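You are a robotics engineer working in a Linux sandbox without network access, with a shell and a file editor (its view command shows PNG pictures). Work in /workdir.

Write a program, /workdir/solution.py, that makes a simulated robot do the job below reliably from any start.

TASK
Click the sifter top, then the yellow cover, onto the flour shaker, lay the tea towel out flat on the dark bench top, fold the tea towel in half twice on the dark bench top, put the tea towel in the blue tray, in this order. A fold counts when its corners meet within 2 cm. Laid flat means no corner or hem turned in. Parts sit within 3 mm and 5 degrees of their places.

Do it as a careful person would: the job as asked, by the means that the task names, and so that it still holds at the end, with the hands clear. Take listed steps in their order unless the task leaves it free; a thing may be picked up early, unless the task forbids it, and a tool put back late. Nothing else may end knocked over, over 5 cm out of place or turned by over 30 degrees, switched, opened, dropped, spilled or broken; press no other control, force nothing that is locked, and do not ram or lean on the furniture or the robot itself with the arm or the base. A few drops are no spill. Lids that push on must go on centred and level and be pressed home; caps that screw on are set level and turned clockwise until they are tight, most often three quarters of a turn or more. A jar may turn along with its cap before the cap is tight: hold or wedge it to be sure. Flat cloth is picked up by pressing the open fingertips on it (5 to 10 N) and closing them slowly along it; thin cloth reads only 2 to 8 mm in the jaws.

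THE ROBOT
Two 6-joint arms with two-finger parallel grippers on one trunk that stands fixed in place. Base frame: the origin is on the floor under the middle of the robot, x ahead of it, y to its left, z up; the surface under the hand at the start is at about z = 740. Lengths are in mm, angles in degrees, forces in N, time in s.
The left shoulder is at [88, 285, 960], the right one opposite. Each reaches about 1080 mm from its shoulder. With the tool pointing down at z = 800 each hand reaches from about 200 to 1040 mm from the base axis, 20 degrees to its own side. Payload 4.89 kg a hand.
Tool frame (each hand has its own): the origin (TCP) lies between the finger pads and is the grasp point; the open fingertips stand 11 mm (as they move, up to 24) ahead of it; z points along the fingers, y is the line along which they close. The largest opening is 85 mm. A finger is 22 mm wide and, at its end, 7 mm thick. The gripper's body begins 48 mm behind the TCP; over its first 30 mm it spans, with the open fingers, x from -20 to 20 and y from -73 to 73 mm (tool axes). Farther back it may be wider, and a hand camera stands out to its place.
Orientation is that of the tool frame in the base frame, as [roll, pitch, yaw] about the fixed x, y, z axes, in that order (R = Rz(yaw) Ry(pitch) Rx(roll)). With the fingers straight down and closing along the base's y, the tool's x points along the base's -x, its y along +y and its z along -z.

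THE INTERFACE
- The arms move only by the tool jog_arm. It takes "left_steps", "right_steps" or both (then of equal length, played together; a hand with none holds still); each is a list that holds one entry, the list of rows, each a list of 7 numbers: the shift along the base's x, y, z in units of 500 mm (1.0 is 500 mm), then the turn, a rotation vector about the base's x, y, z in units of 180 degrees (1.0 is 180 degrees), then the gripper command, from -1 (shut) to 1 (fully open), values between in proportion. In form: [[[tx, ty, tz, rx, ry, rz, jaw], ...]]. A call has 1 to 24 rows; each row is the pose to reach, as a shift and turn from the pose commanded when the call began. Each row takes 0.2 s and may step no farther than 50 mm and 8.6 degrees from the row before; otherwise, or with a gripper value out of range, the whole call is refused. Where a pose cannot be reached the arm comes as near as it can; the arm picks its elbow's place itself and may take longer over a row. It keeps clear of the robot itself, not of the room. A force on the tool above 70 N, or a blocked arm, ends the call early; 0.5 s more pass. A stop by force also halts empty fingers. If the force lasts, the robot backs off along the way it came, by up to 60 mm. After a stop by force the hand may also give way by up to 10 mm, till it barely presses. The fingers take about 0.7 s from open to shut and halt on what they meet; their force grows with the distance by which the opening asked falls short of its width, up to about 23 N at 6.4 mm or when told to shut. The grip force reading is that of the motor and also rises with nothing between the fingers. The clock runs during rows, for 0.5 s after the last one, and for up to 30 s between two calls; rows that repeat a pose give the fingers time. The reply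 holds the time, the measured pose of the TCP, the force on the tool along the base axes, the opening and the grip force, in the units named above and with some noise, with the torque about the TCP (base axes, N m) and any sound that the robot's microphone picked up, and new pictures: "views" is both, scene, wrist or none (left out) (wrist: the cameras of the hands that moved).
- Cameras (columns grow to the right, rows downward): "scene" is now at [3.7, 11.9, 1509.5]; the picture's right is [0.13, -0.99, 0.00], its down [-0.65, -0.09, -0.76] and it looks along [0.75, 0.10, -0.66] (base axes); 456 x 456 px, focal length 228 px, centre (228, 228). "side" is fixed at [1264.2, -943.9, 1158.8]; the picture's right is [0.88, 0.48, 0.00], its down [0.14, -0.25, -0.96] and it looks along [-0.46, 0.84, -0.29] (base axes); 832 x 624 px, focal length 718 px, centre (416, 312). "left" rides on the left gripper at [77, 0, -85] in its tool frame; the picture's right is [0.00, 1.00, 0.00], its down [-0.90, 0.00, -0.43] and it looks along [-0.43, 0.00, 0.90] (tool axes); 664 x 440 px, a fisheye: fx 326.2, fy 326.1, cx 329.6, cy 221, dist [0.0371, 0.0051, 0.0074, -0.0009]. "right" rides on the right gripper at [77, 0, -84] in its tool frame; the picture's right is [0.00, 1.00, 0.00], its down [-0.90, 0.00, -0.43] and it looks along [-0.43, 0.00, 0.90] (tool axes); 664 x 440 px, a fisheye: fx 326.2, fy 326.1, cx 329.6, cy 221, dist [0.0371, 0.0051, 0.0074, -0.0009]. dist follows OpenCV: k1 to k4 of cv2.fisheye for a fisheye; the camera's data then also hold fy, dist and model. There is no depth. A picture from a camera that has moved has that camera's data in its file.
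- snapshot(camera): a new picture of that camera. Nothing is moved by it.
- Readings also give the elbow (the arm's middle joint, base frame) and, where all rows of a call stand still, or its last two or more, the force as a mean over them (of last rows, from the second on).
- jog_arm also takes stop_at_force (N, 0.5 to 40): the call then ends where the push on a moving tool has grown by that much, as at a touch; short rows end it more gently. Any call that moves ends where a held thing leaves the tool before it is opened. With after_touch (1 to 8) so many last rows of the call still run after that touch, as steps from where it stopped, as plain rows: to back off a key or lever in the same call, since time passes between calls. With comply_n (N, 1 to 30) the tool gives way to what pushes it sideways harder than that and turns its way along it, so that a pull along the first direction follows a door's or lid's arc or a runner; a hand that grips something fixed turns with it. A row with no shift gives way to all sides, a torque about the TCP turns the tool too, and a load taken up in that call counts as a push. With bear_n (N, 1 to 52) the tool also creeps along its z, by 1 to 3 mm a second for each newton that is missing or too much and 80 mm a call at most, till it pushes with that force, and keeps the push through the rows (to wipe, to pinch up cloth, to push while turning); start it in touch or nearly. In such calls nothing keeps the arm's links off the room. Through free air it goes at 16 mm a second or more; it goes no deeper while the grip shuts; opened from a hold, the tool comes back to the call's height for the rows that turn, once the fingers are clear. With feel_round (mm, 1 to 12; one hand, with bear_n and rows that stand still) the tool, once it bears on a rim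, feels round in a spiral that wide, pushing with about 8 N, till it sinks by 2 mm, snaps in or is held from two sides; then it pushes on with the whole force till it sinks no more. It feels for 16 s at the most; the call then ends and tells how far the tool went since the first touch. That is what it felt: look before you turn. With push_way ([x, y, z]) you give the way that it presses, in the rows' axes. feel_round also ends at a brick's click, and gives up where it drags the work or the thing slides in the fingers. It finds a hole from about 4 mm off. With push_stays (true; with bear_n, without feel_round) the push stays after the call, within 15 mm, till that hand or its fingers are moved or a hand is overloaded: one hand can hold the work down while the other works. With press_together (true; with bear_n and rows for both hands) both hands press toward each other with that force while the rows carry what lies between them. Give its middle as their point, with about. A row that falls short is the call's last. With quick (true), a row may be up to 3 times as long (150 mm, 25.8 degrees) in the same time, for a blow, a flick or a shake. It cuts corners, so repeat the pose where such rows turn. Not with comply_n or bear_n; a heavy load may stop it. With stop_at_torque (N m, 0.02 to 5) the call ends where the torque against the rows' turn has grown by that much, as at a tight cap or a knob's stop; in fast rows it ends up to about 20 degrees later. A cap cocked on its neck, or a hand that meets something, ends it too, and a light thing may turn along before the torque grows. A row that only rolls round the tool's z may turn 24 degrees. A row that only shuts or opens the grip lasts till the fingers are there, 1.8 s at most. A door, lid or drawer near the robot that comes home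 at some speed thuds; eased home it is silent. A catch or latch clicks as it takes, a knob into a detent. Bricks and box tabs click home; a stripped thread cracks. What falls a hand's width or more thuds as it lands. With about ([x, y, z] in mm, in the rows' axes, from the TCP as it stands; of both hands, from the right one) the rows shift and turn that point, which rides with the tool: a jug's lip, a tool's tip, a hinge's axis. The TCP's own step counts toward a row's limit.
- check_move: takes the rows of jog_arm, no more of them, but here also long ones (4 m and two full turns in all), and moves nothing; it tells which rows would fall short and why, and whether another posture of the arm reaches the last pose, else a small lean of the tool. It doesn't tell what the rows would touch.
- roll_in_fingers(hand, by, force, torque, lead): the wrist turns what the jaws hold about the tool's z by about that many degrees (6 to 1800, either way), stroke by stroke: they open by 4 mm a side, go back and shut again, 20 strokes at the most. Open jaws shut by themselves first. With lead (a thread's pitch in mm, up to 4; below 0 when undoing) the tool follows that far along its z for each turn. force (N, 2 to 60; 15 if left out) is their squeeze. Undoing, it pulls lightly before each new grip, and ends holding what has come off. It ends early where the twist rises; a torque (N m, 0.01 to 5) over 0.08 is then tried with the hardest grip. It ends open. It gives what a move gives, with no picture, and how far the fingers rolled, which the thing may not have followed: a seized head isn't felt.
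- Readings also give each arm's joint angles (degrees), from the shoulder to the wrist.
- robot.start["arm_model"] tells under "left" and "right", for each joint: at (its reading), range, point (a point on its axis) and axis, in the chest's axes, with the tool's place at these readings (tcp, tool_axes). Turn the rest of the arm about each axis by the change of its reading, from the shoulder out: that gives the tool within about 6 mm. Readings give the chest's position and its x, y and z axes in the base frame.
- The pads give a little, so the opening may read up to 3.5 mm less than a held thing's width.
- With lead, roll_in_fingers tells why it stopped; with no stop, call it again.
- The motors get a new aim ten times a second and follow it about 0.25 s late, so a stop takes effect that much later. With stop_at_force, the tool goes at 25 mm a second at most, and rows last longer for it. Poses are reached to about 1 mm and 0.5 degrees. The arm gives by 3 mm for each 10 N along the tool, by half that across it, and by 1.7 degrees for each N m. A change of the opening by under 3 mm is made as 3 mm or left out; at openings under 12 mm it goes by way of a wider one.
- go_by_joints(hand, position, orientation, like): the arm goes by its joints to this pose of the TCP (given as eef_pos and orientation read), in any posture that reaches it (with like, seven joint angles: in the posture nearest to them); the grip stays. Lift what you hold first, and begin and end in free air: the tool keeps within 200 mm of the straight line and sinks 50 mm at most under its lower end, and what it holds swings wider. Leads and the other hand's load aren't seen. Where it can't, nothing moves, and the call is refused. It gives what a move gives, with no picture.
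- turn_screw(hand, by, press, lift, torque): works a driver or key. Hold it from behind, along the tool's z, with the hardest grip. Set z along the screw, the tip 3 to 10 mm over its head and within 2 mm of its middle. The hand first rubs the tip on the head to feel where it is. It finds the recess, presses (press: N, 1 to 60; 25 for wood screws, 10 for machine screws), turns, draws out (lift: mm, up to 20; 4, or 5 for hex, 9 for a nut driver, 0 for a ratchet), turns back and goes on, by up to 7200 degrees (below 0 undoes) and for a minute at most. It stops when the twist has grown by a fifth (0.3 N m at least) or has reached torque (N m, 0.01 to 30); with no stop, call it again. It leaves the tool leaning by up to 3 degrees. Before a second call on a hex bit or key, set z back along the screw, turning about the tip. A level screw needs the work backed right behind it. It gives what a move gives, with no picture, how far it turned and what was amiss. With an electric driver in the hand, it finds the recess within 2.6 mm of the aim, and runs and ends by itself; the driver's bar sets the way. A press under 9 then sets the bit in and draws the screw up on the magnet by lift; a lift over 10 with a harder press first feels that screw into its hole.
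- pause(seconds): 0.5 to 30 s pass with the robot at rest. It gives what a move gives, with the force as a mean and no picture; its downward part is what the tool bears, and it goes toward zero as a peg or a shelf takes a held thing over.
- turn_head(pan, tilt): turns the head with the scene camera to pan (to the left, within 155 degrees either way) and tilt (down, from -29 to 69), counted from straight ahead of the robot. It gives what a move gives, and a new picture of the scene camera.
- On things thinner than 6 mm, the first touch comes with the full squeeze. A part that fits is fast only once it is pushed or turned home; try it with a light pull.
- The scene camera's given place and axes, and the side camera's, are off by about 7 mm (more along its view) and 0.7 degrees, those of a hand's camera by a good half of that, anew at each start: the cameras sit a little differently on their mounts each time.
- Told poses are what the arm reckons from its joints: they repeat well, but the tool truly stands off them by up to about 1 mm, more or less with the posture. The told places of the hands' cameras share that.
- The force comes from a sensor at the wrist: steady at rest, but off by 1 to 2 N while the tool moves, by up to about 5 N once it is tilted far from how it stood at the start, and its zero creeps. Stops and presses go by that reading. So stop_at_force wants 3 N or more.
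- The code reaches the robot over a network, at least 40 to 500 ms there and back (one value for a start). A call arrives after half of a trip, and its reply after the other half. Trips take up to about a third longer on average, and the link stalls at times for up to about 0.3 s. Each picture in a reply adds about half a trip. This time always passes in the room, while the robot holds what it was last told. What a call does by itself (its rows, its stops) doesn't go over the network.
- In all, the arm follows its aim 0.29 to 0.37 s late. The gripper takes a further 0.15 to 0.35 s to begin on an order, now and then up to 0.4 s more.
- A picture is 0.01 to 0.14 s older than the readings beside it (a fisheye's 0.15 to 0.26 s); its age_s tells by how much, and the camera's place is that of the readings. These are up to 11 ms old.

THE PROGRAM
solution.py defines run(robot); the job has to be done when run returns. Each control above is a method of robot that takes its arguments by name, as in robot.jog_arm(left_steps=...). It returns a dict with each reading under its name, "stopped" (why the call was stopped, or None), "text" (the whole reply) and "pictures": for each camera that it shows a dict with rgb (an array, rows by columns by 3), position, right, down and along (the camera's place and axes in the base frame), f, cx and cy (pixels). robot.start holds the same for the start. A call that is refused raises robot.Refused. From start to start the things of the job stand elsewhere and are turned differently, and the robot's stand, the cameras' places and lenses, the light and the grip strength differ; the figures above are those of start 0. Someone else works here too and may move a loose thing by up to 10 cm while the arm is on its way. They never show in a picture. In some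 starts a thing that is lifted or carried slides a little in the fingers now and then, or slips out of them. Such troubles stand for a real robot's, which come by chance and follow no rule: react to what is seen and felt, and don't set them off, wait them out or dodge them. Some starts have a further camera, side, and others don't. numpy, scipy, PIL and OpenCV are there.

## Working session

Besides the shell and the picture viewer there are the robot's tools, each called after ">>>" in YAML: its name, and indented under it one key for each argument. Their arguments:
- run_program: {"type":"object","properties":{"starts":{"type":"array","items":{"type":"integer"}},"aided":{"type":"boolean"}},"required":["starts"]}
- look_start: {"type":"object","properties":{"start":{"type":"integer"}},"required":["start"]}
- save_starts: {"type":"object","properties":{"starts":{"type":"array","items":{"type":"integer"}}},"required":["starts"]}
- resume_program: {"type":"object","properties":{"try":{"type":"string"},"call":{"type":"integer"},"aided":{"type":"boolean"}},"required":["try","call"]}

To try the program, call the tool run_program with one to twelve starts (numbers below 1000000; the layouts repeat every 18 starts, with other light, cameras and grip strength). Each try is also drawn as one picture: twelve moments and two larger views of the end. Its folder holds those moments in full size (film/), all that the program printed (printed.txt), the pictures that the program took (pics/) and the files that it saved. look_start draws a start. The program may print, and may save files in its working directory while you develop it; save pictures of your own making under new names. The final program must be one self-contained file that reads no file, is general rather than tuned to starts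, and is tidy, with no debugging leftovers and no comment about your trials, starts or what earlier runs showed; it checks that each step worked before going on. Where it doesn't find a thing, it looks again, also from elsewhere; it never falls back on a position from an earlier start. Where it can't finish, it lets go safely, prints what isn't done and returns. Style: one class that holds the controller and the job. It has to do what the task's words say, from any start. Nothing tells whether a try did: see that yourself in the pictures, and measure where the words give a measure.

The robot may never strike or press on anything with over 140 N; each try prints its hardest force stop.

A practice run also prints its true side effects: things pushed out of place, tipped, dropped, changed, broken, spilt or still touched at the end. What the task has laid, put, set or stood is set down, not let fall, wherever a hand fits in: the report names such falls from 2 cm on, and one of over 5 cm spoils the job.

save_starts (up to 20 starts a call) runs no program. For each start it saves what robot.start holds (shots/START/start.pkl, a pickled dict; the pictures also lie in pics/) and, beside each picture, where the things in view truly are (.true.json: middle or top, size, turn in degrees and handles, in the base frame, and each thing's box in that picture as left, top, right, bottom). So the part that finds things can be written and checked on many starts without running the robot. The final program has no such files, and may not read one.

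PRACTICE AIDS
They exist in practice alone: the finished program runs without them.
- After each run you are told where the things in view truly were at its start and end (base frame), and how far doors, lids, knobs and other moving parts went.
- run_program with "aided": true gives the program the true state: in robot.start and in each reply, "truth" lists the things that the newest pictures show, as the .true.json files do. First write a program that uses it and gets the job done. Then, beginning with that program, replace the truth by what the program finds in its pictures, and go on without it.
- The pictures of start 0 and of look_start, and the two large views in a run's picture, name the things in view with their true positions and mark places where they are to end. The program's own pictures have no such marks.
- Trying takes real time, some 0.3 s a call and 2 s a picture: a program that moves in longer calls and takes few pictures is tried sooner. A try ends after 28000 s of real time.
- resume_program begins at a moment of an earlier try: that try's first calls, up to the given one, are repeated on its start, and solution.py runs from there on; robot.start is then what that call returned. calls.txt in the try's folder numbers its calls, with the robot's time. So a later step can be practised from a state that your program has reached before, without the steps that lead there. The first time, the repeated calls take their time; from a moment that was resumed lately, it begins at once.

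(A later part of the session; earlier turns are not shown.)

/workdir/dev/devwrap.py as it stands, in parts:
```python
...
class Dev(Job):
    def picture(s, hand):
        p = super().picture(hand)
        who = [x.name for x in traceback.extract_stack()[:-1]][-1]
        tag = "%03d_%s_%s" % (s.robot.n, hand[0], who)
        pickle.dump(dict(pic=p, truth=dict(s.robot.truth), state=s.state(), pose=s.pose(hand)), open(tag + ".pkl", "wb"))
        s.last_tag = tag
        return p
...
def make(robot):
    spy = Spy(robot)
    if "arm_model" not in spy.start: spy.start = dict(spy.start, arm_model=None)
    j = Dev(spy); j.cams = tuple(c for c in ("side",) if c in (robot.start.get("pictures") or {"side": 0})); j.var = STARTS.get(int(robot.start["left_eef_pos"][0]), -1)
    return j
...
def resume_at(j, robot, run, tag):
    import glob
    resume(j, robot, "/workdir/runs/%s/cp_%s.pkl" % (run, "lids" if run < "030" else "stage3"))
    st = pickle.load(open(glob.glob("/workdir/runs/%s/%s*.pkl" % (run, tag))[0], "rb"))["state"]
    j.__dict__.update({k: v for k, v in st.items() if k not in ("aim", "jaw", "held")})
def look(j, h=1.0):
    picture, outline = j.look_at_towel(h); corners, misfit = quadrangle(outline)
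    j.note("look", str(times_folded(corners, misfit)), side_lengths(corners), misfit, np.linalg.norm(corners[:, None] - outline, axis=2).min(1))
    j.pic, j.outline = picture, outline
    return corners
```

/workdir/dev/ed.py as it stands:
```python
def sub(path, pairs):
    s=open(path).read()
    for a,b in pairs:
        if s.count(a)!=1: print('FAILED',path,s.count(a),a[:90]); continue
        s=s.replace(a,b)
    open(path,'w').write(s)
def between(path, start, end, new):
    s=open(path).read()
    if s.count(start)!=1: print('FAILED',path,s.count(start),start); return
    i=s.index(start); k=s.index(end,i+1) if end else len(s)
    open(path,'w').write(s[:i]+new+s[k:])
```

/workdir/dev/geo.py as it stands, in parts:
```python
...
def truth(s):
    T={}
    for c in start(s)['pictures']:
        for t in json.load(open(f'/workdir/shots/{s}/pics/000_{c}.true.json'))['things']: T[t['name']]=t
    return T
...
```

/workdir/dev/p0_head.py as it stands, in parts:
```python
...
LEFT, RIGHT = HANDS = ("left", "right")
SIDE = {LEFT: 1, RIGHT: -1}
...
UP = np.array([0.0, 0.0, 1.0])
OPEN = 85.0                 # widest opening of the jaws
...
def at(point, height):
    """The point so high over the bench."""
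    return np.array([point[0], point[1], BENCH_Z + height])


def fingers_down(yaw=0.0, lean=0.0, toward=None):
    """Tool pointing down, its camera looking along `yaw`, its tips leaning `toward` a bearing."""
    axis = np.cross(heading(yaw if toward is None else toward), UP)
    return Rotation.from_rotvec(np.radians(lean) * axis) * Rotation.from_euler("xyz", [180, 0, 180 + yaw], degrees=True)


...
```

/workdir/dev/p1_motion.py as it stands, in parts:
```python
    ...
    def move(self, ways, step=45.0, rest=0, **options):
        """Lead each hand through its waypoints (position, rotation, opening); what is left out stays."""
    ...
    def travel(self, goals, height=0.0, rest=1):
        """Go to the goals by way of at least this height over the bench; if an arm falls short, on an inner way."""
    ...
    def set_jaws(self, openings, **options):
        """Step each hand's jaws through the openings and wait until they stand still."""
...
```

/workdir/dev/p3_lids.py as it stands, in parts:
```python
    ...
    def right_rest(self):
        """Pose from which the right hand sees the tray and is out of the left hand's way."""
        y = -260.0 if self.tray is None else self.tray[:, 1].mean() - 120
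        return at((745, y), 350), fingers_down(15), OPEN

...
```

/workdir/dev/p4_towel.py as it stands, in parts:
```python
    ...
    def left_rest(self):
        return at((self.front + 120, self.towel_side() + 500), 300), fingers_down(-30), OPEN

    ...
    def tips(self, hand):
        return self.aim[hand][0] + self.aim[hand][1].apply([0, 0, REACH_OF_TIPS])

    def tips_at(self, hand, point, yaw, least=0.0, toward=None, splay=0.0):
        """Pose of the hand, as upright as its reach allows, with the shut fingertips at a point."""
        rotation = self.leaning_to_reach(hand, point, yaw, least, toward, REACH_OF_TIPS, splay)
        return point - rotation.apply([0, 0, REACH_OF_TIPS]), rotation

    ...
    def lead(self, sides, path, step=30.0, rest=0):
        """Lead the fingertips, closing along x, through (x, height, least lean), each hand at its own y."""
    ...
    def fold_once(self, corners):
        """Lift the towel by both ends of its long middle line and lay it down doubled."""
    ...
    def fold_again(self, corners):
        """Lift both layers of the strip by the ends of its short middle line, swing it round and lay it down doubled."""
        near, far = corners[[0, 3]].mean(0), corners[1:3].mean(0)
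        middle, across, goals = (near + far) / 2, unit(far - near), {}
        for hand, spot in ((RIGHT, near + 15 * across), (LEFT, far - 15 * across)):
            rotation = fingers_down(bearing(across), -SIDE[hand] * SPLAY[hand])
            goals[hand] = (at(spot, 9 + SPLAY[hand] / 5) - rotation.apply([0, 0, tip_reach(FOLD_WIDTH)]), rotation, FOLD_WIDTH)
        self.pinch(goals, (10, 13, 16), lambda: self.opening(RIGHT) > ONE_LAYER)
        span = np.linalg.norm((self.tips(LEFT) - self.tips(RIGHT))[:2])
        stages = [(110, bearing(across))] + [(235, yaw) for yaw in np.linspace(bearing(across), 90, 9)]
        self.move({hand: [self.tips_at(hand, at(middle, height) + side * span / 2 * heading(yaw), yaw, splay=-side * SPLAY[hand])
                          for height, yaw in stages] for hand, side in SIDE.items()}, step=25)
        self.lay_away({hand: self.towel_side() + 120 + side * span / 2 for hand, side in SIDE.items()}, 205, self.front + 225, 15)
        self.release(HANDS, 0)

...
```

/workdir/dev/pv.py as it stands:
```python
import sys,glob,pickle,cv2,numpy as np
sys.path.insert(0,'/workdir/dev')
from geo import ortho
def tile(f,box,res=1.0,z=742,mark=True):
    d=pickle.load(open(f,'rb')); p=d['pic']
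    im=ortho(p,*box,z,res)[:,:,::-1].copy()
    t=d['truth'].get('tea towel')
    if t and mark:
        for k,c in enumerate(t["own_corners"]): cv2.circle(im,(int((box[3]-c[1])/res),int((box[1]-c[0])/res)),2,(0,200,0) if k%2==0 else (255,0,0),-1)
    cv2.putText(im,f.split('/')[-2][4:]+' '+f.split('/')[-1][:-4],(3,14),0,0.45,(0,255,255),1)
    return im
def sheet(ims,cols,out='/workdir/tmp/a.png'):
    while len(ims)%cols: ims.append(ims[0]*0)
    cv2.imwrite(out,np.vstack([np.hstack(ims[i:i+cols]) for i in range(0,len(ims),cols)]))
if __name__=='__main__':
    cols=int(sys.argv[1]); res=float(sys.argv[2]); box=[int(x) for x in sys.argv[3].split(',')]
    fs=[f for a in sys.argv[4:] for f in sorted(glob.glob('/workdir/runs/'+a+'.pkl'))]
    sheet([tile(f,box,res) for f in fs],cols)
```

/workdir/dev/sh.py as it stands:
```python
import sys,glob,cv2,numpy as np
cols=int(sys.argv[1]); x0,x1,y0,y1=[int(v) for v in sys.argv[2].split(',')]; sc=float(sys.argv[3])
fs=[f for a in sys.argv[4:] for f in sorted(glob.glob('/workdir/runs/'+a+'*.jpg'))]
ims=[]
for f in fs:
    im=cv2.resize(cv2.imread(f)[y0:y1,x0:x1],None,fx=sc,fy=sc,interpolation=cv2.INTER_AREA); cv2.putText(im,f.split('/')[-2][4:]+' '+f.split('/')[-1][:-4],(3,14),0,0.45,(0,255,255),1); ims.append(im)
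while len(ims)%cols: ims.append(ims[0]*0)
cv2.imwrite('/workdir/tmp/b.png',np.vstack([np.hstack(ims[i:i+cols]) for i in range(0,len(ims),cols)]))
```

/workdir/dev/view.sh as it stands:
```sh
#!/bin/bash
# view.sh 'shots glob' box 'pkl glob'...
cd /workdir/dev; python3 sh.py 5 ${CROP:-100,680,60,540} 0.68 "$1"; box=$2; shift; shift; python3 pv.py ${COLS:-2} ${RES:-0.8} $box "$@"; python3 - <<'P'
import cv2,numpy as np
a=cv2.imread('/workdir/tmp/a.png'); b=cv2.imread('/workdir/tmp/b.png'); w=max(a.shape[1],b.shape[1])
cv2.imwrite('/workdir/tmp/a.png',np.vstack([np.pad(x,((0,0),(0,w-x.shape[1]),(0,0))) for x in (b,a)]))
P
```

>>> resume_program:
  try: "017_start0"
  call: 126
  aided: true

```text
start 0: the program ran to its end; ended at 363 s after 49 calls; force stops 0; side effects: none; picture: runs/042_start0/film.png
truly, at the start (base frame, mm): flour shaker middle [653.0, 537.0, 784.0], turned -114.0 degrees; sifter top middle [682.0, 343.0, 751.0], turned 150.0 degrees; shaker cover middle [765.0, 599.0, 747.0], turned 11.0 degrees; tea towel middle [860.0, 106.0, 760.0], its own corners [[804.0, 229.0, 741.0], [800.0, 120.0, 741.0], [970.0, 1.0, 741.0], [823.0, 46.0, 773.0]], 20% lying open; dark bench top top [885.0, 100.0, 740.0], turned -90.0 degrees; linen tray top [780.0, -245.0, 744.0], turned -90.0 degrees; blue tray middle [780.0, -245.0, 755.0], turned -90.0 degrees
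truly, at the end (base frame, mm): flour shaker middle [926.0, 571.0, 784.0], turned -115.0 degrees; sifter top middle [926.0, 571.0, 831.0], turned 147.0 degrees; shaker cover middle [926.0, 571.0, 841.0], turned 12.0 degrees; tea towel middle [778.0, -242.0, 748.0], its own corners [[668.0, -308.0, 748.0], [683.0, -320.0, 745.0], [671.0, -311.0, 748.0], [668.0, -304.0, 750.0]], 26% lying open; dark bench top top [885.0, 100.0, 740.0], turned -90.0 degrees; linen tray top [780.0, -245.0, 744.0], turned -90.0 degrees; blue tray middle [780.0, -245.0, 755.0], turned -90.0 degrees
```

```bash
cd /workdir/runs; d=$(ls -d 042*); cat $d/notes.txt; cd ../dev; COLS=3 RES=0.9 ./view.sh '042_start0/s' 540,920,-130,400 '042_start0/*look*'
```

```text
look #3 t252 0 [313,430,314,428] 4 | open 0.97 top 9 sides [311 426 311 426]
CHECKPOINT flat call 3 t=252 real 702
pinch #8 t265 [23,23] [23,20] 
look #17 t284 1 [154,429,159,439] 10 | open 0.51 top 14 gaps [6, 11, 426, 432, 436, 442]
CHECKPOINT f1 call 17 t=284 real 820
pinch #22 t301 [28,23] [28,23] 
look #33 t326 2 [217,161,217,155] 8 | open 0.25 top 24 gaps [4, 5, 9, 17, 22, 23]
CHECKPOINT f2 call 33 t=326 real 1000
pinch #42 t344 [39,23] [37,23] 
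tray #49 t363 [225,159,216,167] 10 | open 0.26 top 28 gaps [4, 4, 7, 15, 19, 22]Traceback (most recent call last):
  File "/workdir/dev/sh.py", line 8, in <module>
    cv2.imwrite('/workdir/tmp/b.png',np.vstack([np.hstack(ims[i:i+cols]) for i in range(0,len(ims),cols)]))
                                     ~~~~~~~~~^^^^^^^^^^^^^^^^^^^^^^^^^^^^^^^^^^^^^^^^^^^^^^^^^^^^^^^^^^^^
    return _nx.concatenate(arrs, 0, dtype=dtype, casting=casting)
           ~~~~~~~~~~~~~~~^^^^^^^^^^^^^^^^^^^^^^^^^^^^^^^^^^^^^^^
ValueError: need at least one array to concatenate
```

View /workdir/tmp/a.png

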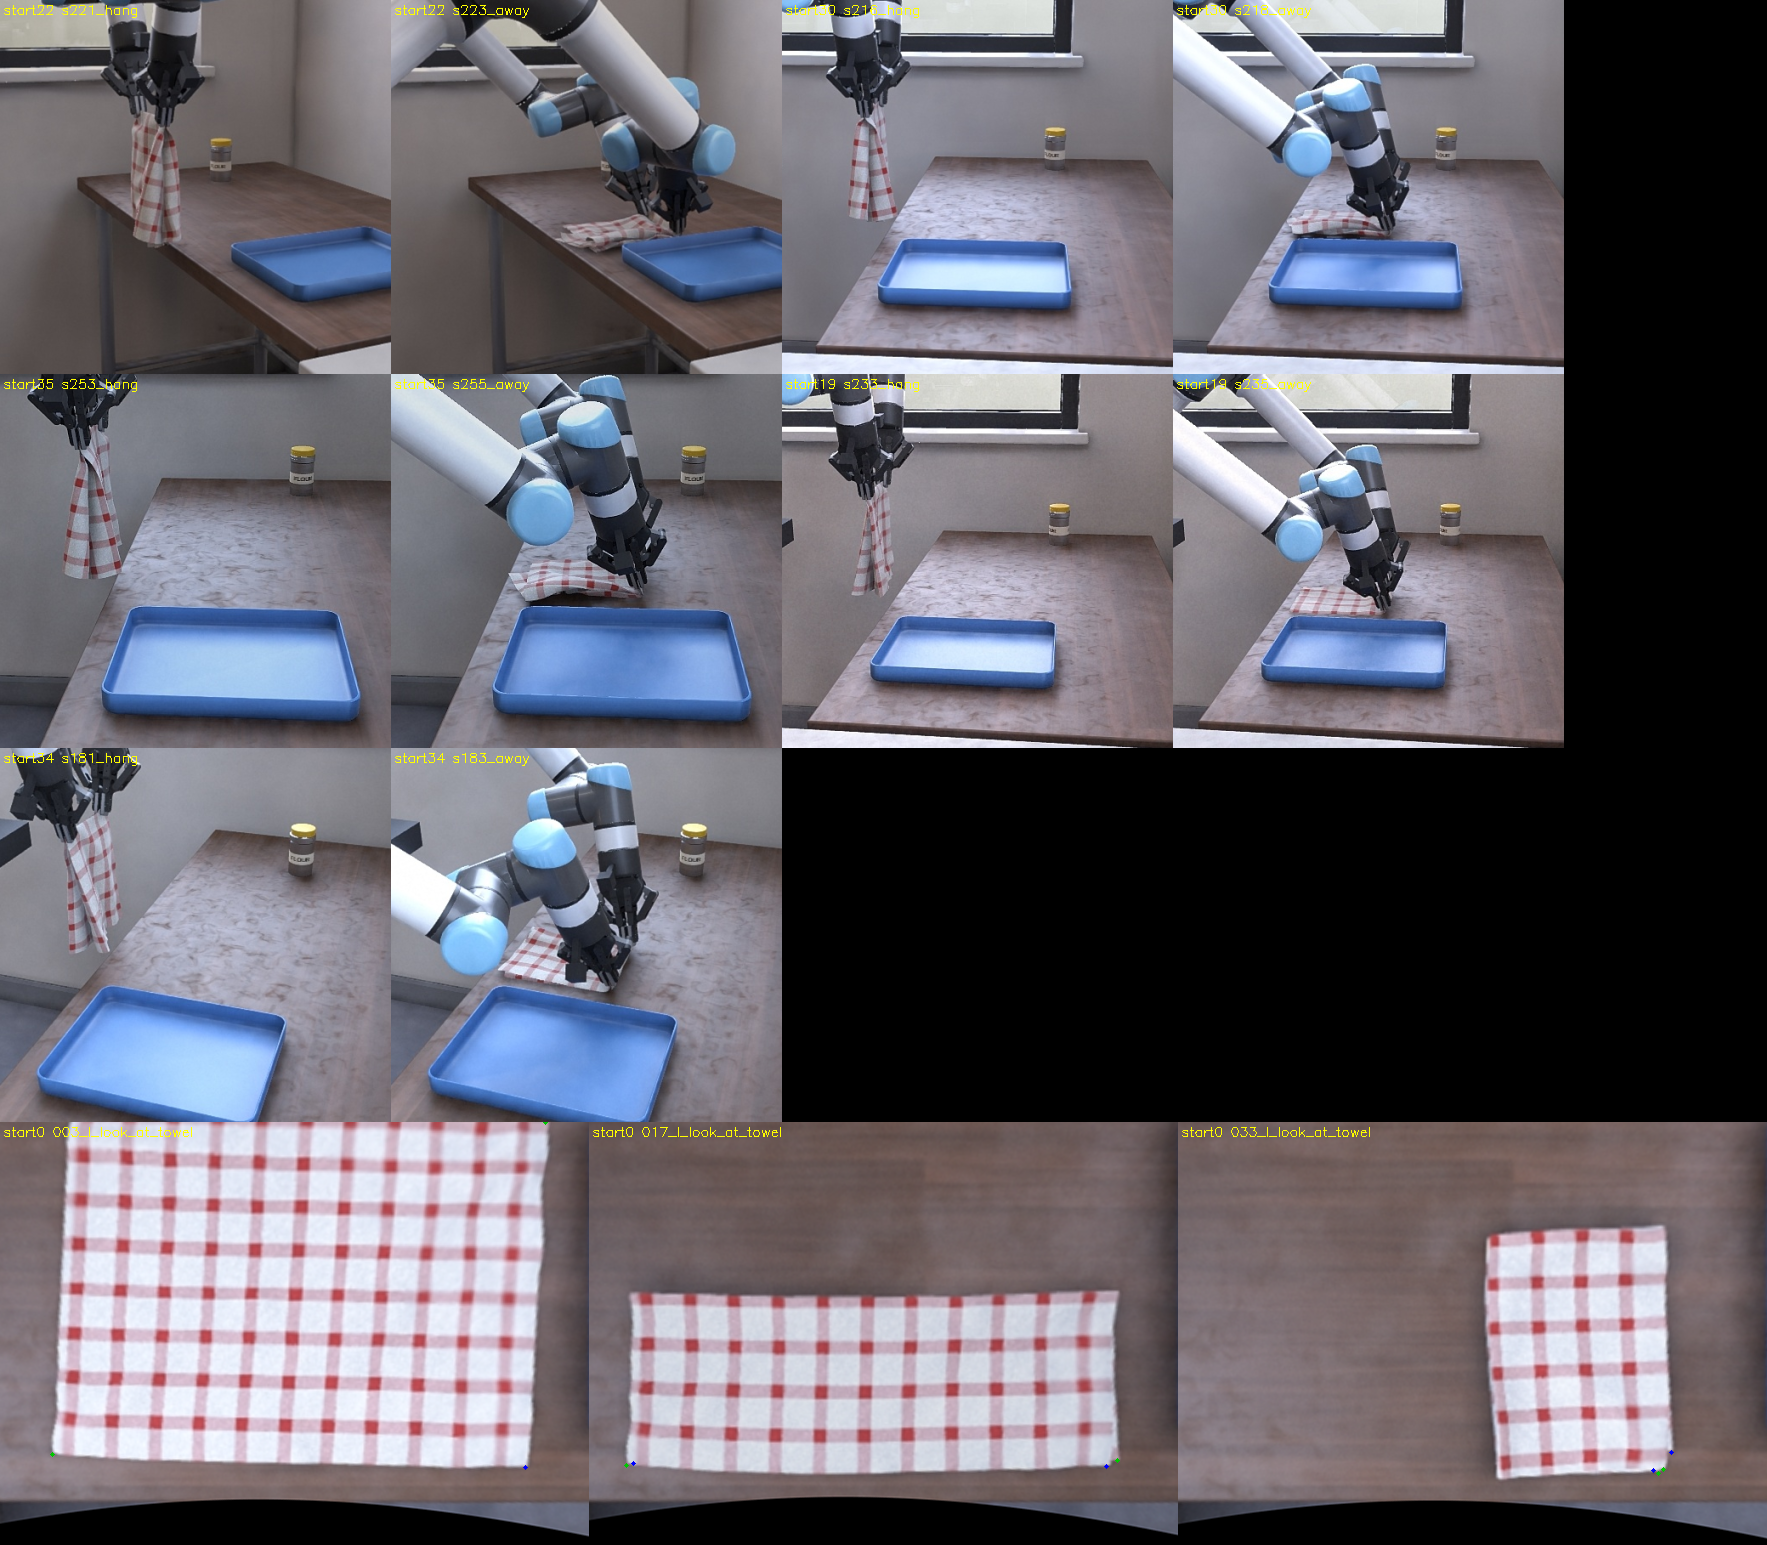

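```bash
cd /workdir/dev; cat > r10.py <<'E'
def corners_now(j, tag):
    c = np.array(j.robot.truth["tea towel"]["own_corners"]) - [0, 0, 740]
    print("   ", tag, c.round().astype(int).tolist(), "top", j.robot.truth["tea towel"]["top_z"] - 740, file=j.robot.notes, flush=True)
def closeup(j, c, tag):
    for name, x in (("fold", c[1][0] - 15), ("open", c[0][0] + 10)):
        j.travel({RIGHT: (at((x, c[1][1] + 5), 58), fingers_down(90, 35), OPEN)}, 130)
        cv2.imwrite("c_%s_%s.jpg" % (tag, name), j.picture(RIGHT)["rgb"][:, :, ::-1])
    corners_now(j, tag)
def run(robot):
    j = make(robot); j.cams = ("side",)
    try:
        resume_at(j, robot, "017_start0", "126")
        j.fold_once(look(j)); c = look(j, 3.5); corners_now(j, "f1")
        j.fold_again(c); c = look(j, 8.5)
        j.move({LEFT: j.left_rest()})
        closeup(j, c, "a")
        j.move({RIGHT: j.right_rest()})
        spots = {RIGHT: c[1] + [-45, 16], LEFT: c[2] + [-45, -16]}
        j.travel({h: (*j.tips_at(h, at(s, 13), -90 * SIDE[h], splay=12), 0) for h, s in spots.items()}, 110)
        j.move({h: [(j.aim[h][0] + [50, 0, -3],), (j.aim[h][0] + [55, 0, 60],)] for h in HANDS}, step=10)
        c = look(j, 8.5)
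        j.move({LEFT: j.left_rest()})
        closeup(j, c, "b")
    except Exception:
        print(traceback.format_exc()[-400:], file=j.robot.notes, flush=True)
E
./mk.sh p0_head.py p1_motion.py p2_vision.py p3_lids.py p4_towel.py p5_job.py devwrap.py r10.py
```

```text
ok
```

>>> resume_program:
  try: "017_start0"
  call: 126
  aided: true

```text
start 0: the program ran to its end; ended at 390 s after 61 calls; force stops 0; side effects: none; picture: runs/043_start0/film.png
truly, at the start (base frame, mm): flour shaker middle [653.0, 537.0, 784.0], turned -114.0 degrees; sifter top middle [682.0, 343.0, 751.0], turned 150.0 degrees; shaker cover middle [765.0, 599.0, 747.0], turned 11.0 degrees; tea towel middle [860.0, 106.0, 760.0], its own corners [[804.0, 229.0, 741.0], [800.0, 120.0, 741.0], [970.0, 1.0, 741.0], [823.0, 46.0, 773.0]], 20% lying open; dark bench top top [885.0, 100.0, 740.0], turned -90.0 degrees; linen tray top [780.0, -245.0, 744.0], turned -90.0 degrees; blue tray middle [780.0, -245.0, 755.0], turned -90.0 degrees
truly, at the end (base frame, mm): flour shaker middle [926.0, 571.0, 784.0], turned -115.0 degrees; sifter top middle [926.0, 571.0, 831.0], turned 147.0 degrees; shaker cover middle [926.0, 571.0, 841.0], turned 12.0 degrees; tea towel middle [718.0, 45.0, 744.0], its own corners [[611.0, -28.0, 743.0], [623.0, -34.0, 741.0], [617.0, -30.0, 743.0], [610.0, -20.0, 743.0]], 26% lying open; dark bench top top [885.0, 100.0, 740.0], turned -90.0 degrees; linen tray top [780.0, -245.0, 744.0], turned -90.0 degrees; blue tray middle [780.0, -245.0, 755.0], turned -90.0 degrees
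```

```bash
cd /workdir/runs; d=$(ls -d 043*); cat $d/notes.txt; cd ../dev; python3 sh.py 2 60,600,40,400 1.2 '043_start0/c_'
```

```text
look #3 t252 0 [313,431,314,428] 4 [4,1,4,4] | open 0.97 top 9 sides [311 426 311 426]
pinch #8 t264 [23,22] [23,23] 
look #19 t284 1 [154,428,159,439] 9 [8,4,2,9] | open 0.51 top 14 gaps [5, 11, 427, 432, 437, 442]
    f1 [[615, -76, 1], [610, -66, 3], [611, 366, 2], [613, 361, 1]] top 14.0
pinch #24 t297 [23,23] [32,22] 
again #24 t297 
slack #31 t328 [69,5] 
pinch #32 t330 [32,23] [48,17] 
look #45 t356 2 [214,154,217,163] 8 [8,0,4,2] | open 0.26 top 15 gaps [4, 8, 9, 13, 19, 22]
    a [[611, -28, 3], [623, -34, 1], [606, -20, 5], [610, -20, 3]] top 15.0
look #56 t381 2 [224,155,213,159] 10 [10,2,3,2] | open 0.26 top 20 gaps [6, 7, 8, 12, 13, 19]
    b [[611, -28, 3], [623, -34, 1], [617, -30, 3], [610, -20, 3]] top 20.0
```

View /workdir/tmp/b.png

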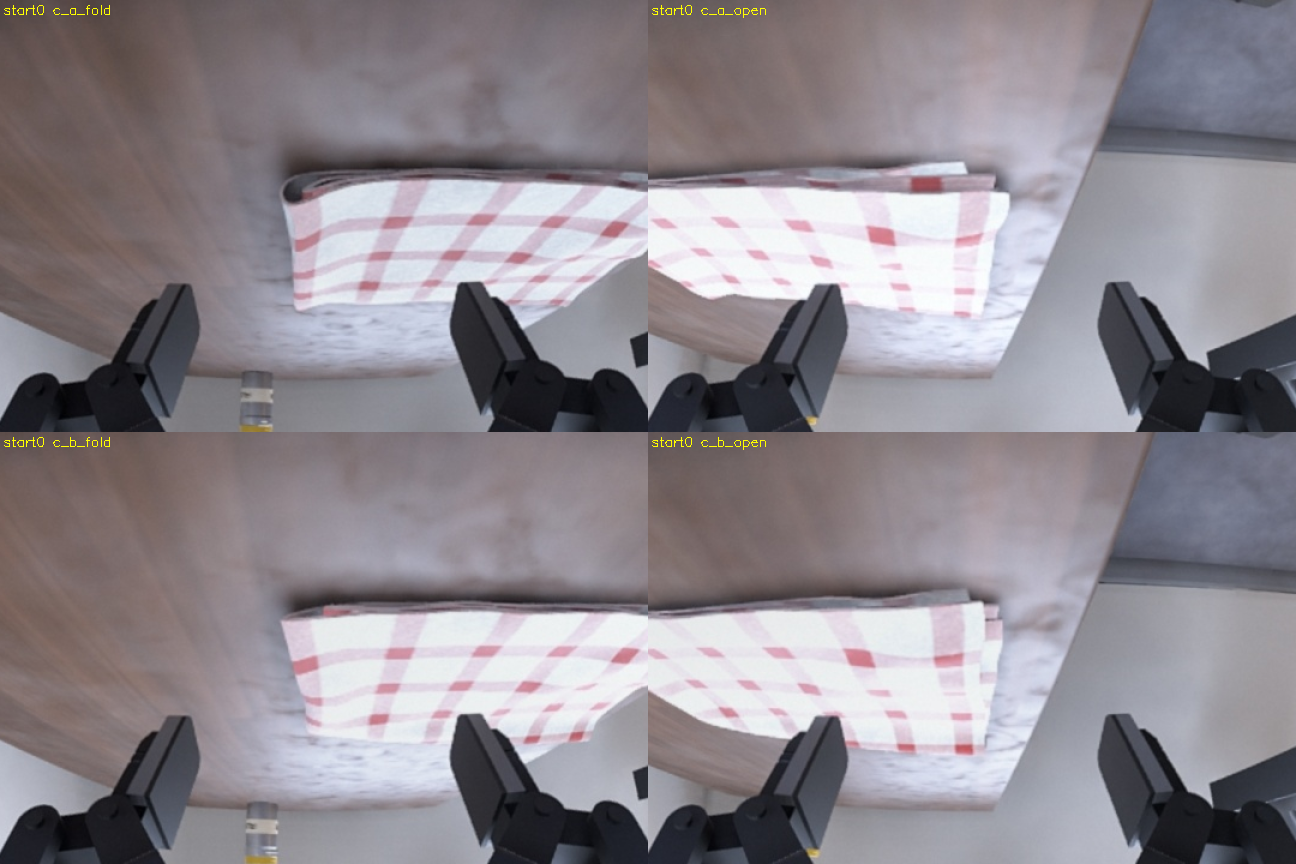

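```bash
cd /workdir/dev; cat > e2.py <<'E'
from ed import *
sub('p4_towel.py',[("(10, 13, 16)","(13, 16, 20)")])
E
python3 e2.py; python3 - <<'E'
s=open('r10.py').read()
i=s.index("        j.move({LEFT: j.left_rest()})\n        closeup(j, c, \"a\")"); k=s.index("        c = look(j, 8.5)\n        j.move({LEFT: j.left_rest()})\n        closeup(j, c, \"b\")")
s=s[:i]+s[k:]
s=s.replace("j.fold_again(c); c = look(j, 8.5)\n","""j.fold_again(c); j.shot("rel"); corners_now(j, "released")
        sides = {h: j.tips(h)[1] for h in HANDS}
        j.set_jaws({h: [0] for h in HANDS})
        j.lead(sides, [(j.front + 225, 28, 0)], rest=1)
        j.move({h: (None,) for h in HANDS}, rest=2, bear_n=6, push_way=[1, 0, -1])
        j.shot("press"); corners_now(j, "pressed"); print("    tips", [j.tips(h) for h in HANDS], file=j.robot.notes, flush=True)
        j.move({h: (j.aim[h][0] + 60 * UP,) for h in HANDS})
""")
open('r10.py','w').write(s)
E
./mk.sh p0_head.py p1_motion.py p2_vision.py p3_lids.py p4_towel.py p5_job.py devwrap.py r10.py
```

```text
ok
```

>>> resume_program:
  try: "017_start0"
  call: 126
  aided: true

```text
start 0: the program ran to its end; ended at 377 s after 57 calls; force stops 0; side effects: none; picture: runs/044_start0/film.png
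truly, at the start (base frame, mm): flour shaker middle [653.0, 537.0, 784.0], turned -114.0 degrees; sifter top middle [682.0, 343.0, 751.0], turned 150.0 degrees; shaker cover middle [765.0, 599.0, 747.0], turned 11.0 degrees; tea towel middle [860.0, 106.0, 760.0], its own corners [[804.0, 229.0, 741.0], [800.0, 120.0, 741.0], [970.0, 1.0, 741.0], [823.0, 46.0, 773.0]], 20% lying open; dark bench top top [885.0, 100.0, 740.0], turned -90.0 degrees; linen tray top [780.0, -245.0, 744.0], turned -90.0 degrees; blue tray middle [780.0, -245.0, 755.0], turned -90.0 degrees
truly, at the end (base frame, mm): flour shaker middle [926.0, 571.0, 784.0], turned -115.0 degrees; sifter top middle [926.0, 571.0, 831.0], turned 147.0 degrees; shaker cover middle [926.0, 571.0, 841.0], turned 12.0 degrees; tea towel middle [716.0, 40.0, 744.0], its own corners [[613.0, -35.0, 743.0], [623.0, -40.0, 741.0], [609.0, -32.0, 746.0], [612.0, -30.0, 744.0]], 26% lying open; dark bench top top [885.0, 100.0, 740.0], turned -90.0 degrees; linen tray top [780.0, -245.0, 744.0], turned -90.0 degrees; blue tray middle [780.0, -245.0, 755.0], turned -90.0 degrees
```

```bash
cd /workdir/runs; d=$(ls -d 044*); cat $d/notes.txt; grep push_way $d/log.txt | cut -c1-250; cd ../dev; python3 sh.py 2 160,560,100,330 1.4 '044_start0/c_'
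```

```text
look #3 t252 0 [313,430,314,428] 5 [3,1,5,4] | open 0.97 top 9 sides [311 426 311 426]
pinch #8 t265 [23,23] [23,20] 
look #19 t283 1 [155,427,157,439] 9 [8,5,3,9] | open 0.51 top 15 gaps [6, 11, 426, 432, 436, 442]
    f1 [[617, -76, 1], [612, -66, 3], [612, 366, 3], [613, 360, 1]] top 15.0
slack #24 t300 [55,3] 
pinch #25 t302 [23,23] [32,23] 
again #25 t302 
slack #32 t335 [71,4] 
pinch #33 t337 [32,22] [32,22] 
    released [[613, -35, 3], [623, -40, 1], [609, -32, 6], [612, -30, 4]] top 24.0
    pressed [[613, -35, 3], [623, -40, 1], [609, -32, 6], [612, -30, 4]] top 24.0
    tips [array([803.9, 108.3, 766. ]), array([806.6,  -8.5, 764.6])]
look #52 t368 2 [212,156,219,160] 5 [5,1,5,4] | open 0.26 top 24 gaps [4, 5, 5, 11, 15, 16]
    b [[613, -35, 3], [623, -40, 1], [609, -32, 6], [612, -30, 4]] top 24.0
47 t=360.5  {'bear_n': 6, 'push_way': [1, 0, -1]} | l [803.8, 120.3, 786.8] F[-2.2, -3.4, 0.0] w0.0 g17.8 | r [806.5, -11.0, 788.5] F[-0.3, -0.1, -0.2] w0.0 g18.9 
```

View /workdir/tmp/b.png

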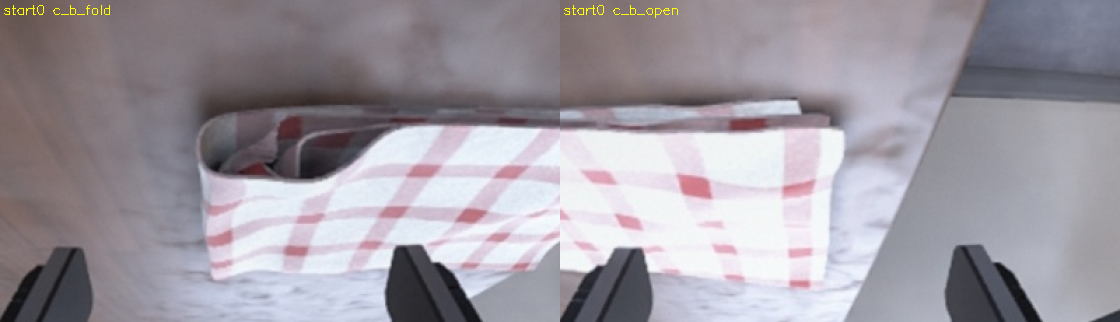

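```bash
cd /workdir/dev; python3 - <<'E'
s=open('r10.py').read()
s=s.replace("""        j.lead(sides, [(j.front + 225, 28, 0)], rest=1)
        j.move({h: (None,) for h in HANDS}, rest=2, bear_n=6, push_way=[1, 0, -1])
""","""        j.lead(sides, [(j.front + 227, 30, 0), (j.front + 244, 13, 0)], step=8, rest=1)
        j.move({h: (j.aim[h][0] + [6, 0, 0],) for h in HANDS}, step=1.5, rest=3, bear_n=6, push_way=[0, 0, -1])
""")
s=s.replace("def run(robot):","FOLD_WIDTH = 58.0\ndef run(robot):")
open('r10.py','w').write(s)
E
sed -i 's/(13, 16, 20)/(10, 13, 16)/' p4_towel.py; ./mk.sh p0_head.py p1_motion.py p2_vision.py p3_lids.py p4_towel.py p5_job.py devwrap.py r10.py
```

```text
ok
```

>>> resume_program:
  try: "017_start0"
  call: 126
  aided: true

```text
start 0: the program ran to its end; ended at 346 s after 49 calls; force stops 0; side effects: none; picture: runs/045_start0/film.png
truly, at the start (base frame, mm): flour shaker middle [653.0, 537.0, 784.0], turned -114.0 degrees; sifter top middle [682.0, 343.0, 751.0], turned 150.0 degrees; shaker cover middle [765.0, 599.0, 747.0], turned 11.0 degrees; tea towel middle [860.0, 106.0, 760.0], its own corners [[804.0, 229.0, 741.0], [800.0, 120.0, 741.0], [970.0, 1.0, 741.0], [823.0, 46.0, 773.0]], 20% lying open; dark bench top top [885.0, 100.0, 740.0], turned -90.0 degrees; linen tray top [780.0, -245.0, 744.0], turned -90.0 degrees; blue tray middle [780.0, -245.0, 755.0], turned -90.0 degrees
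truly, at the end (base frame, mm): flour shaker middle [926.0, 571.0, 784.0], turned -115.0 degrees; sifter top middle [926.0, 571.0, 831.0], turned 147.0 degrees; shaker cover middle [926.0, 571.0, 841.0], turned 12.0 degrees; tea towel middle [711.0, 82.0, 750.0], its own corners [[578.0, 83.0, 746.0], [625.0, 15.0, 741.0], [605.0, 0.0, 741.0], [572.0, 144.0, 745.0]], 31% lying open; dark bench top top [885.0, 100.0, 740.0], turned -90.0 degrees; linen tray top [780.0, -245.0, 744.0], turned -90.0 degrees; blue tray middle [780.0, -245.0, 755.0], turned -90.0 degrees
```

```bash
cd /workdir/runs; d=$(ls -d 045*); cat $d/notes.txt; grep push_way $d/log.txt | cut -c1-250; cd ../dev; python3 sh.py 2 160,560,100,330 1.4 '045_start0/c_'
```

```text
look #3 t252 0 [313,431,314,427] 4 [3,1,4,4] | open 0.97 top 9 sides [311 426 311 426]
pinch #8 t265 [23,23] [23,19] 
look #19 t284 1 [154,427,159,440] 11 [8,4,3,11] | open 0.51 top 14 gaps [5, 11, 427, 432, 437, 442]
    f1 [[616, -77, 1], [611, -67, 3], [612, 365, 3], [613, 360, 1]] top 14.0
slack #24 t301 [37,7] 
pinch #25 t303 [120,18] [32,22] 
    released [[577, 84, 7], [624, 17, 1], [600, 1, 1], [571, 145, 5]] top 29.0
    pressed [[578, 83, 7], [625, 15, 1], [605, 0, 1], [572, 144, 6]] top 28.0
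    tips [array([827.3, 108.7, 746.6]), array([828.1,  -8.3, 741.1])]
look #44 t337 None [218,150,267,236] 62 [1,13,2,62] | open 0.31 top 28 gaps [25, 61, 82, 87, 139, 147]
    b [[578, 83, 6], [625, 15, 1], [605, 0, 1], [572, 144, 5]] top 28.0
39 t=329.4  {'bear_n': 6, 'push_way': [0, 0, -1]} | l [827.4, 120.8, 767.3] F[-5.5, -3.0, 5.8] w0.0 g18.3 | r [827.9, -10.6, 765.0] F[-0.7, -0.4, 6.4] w0.0 g18.8 
```

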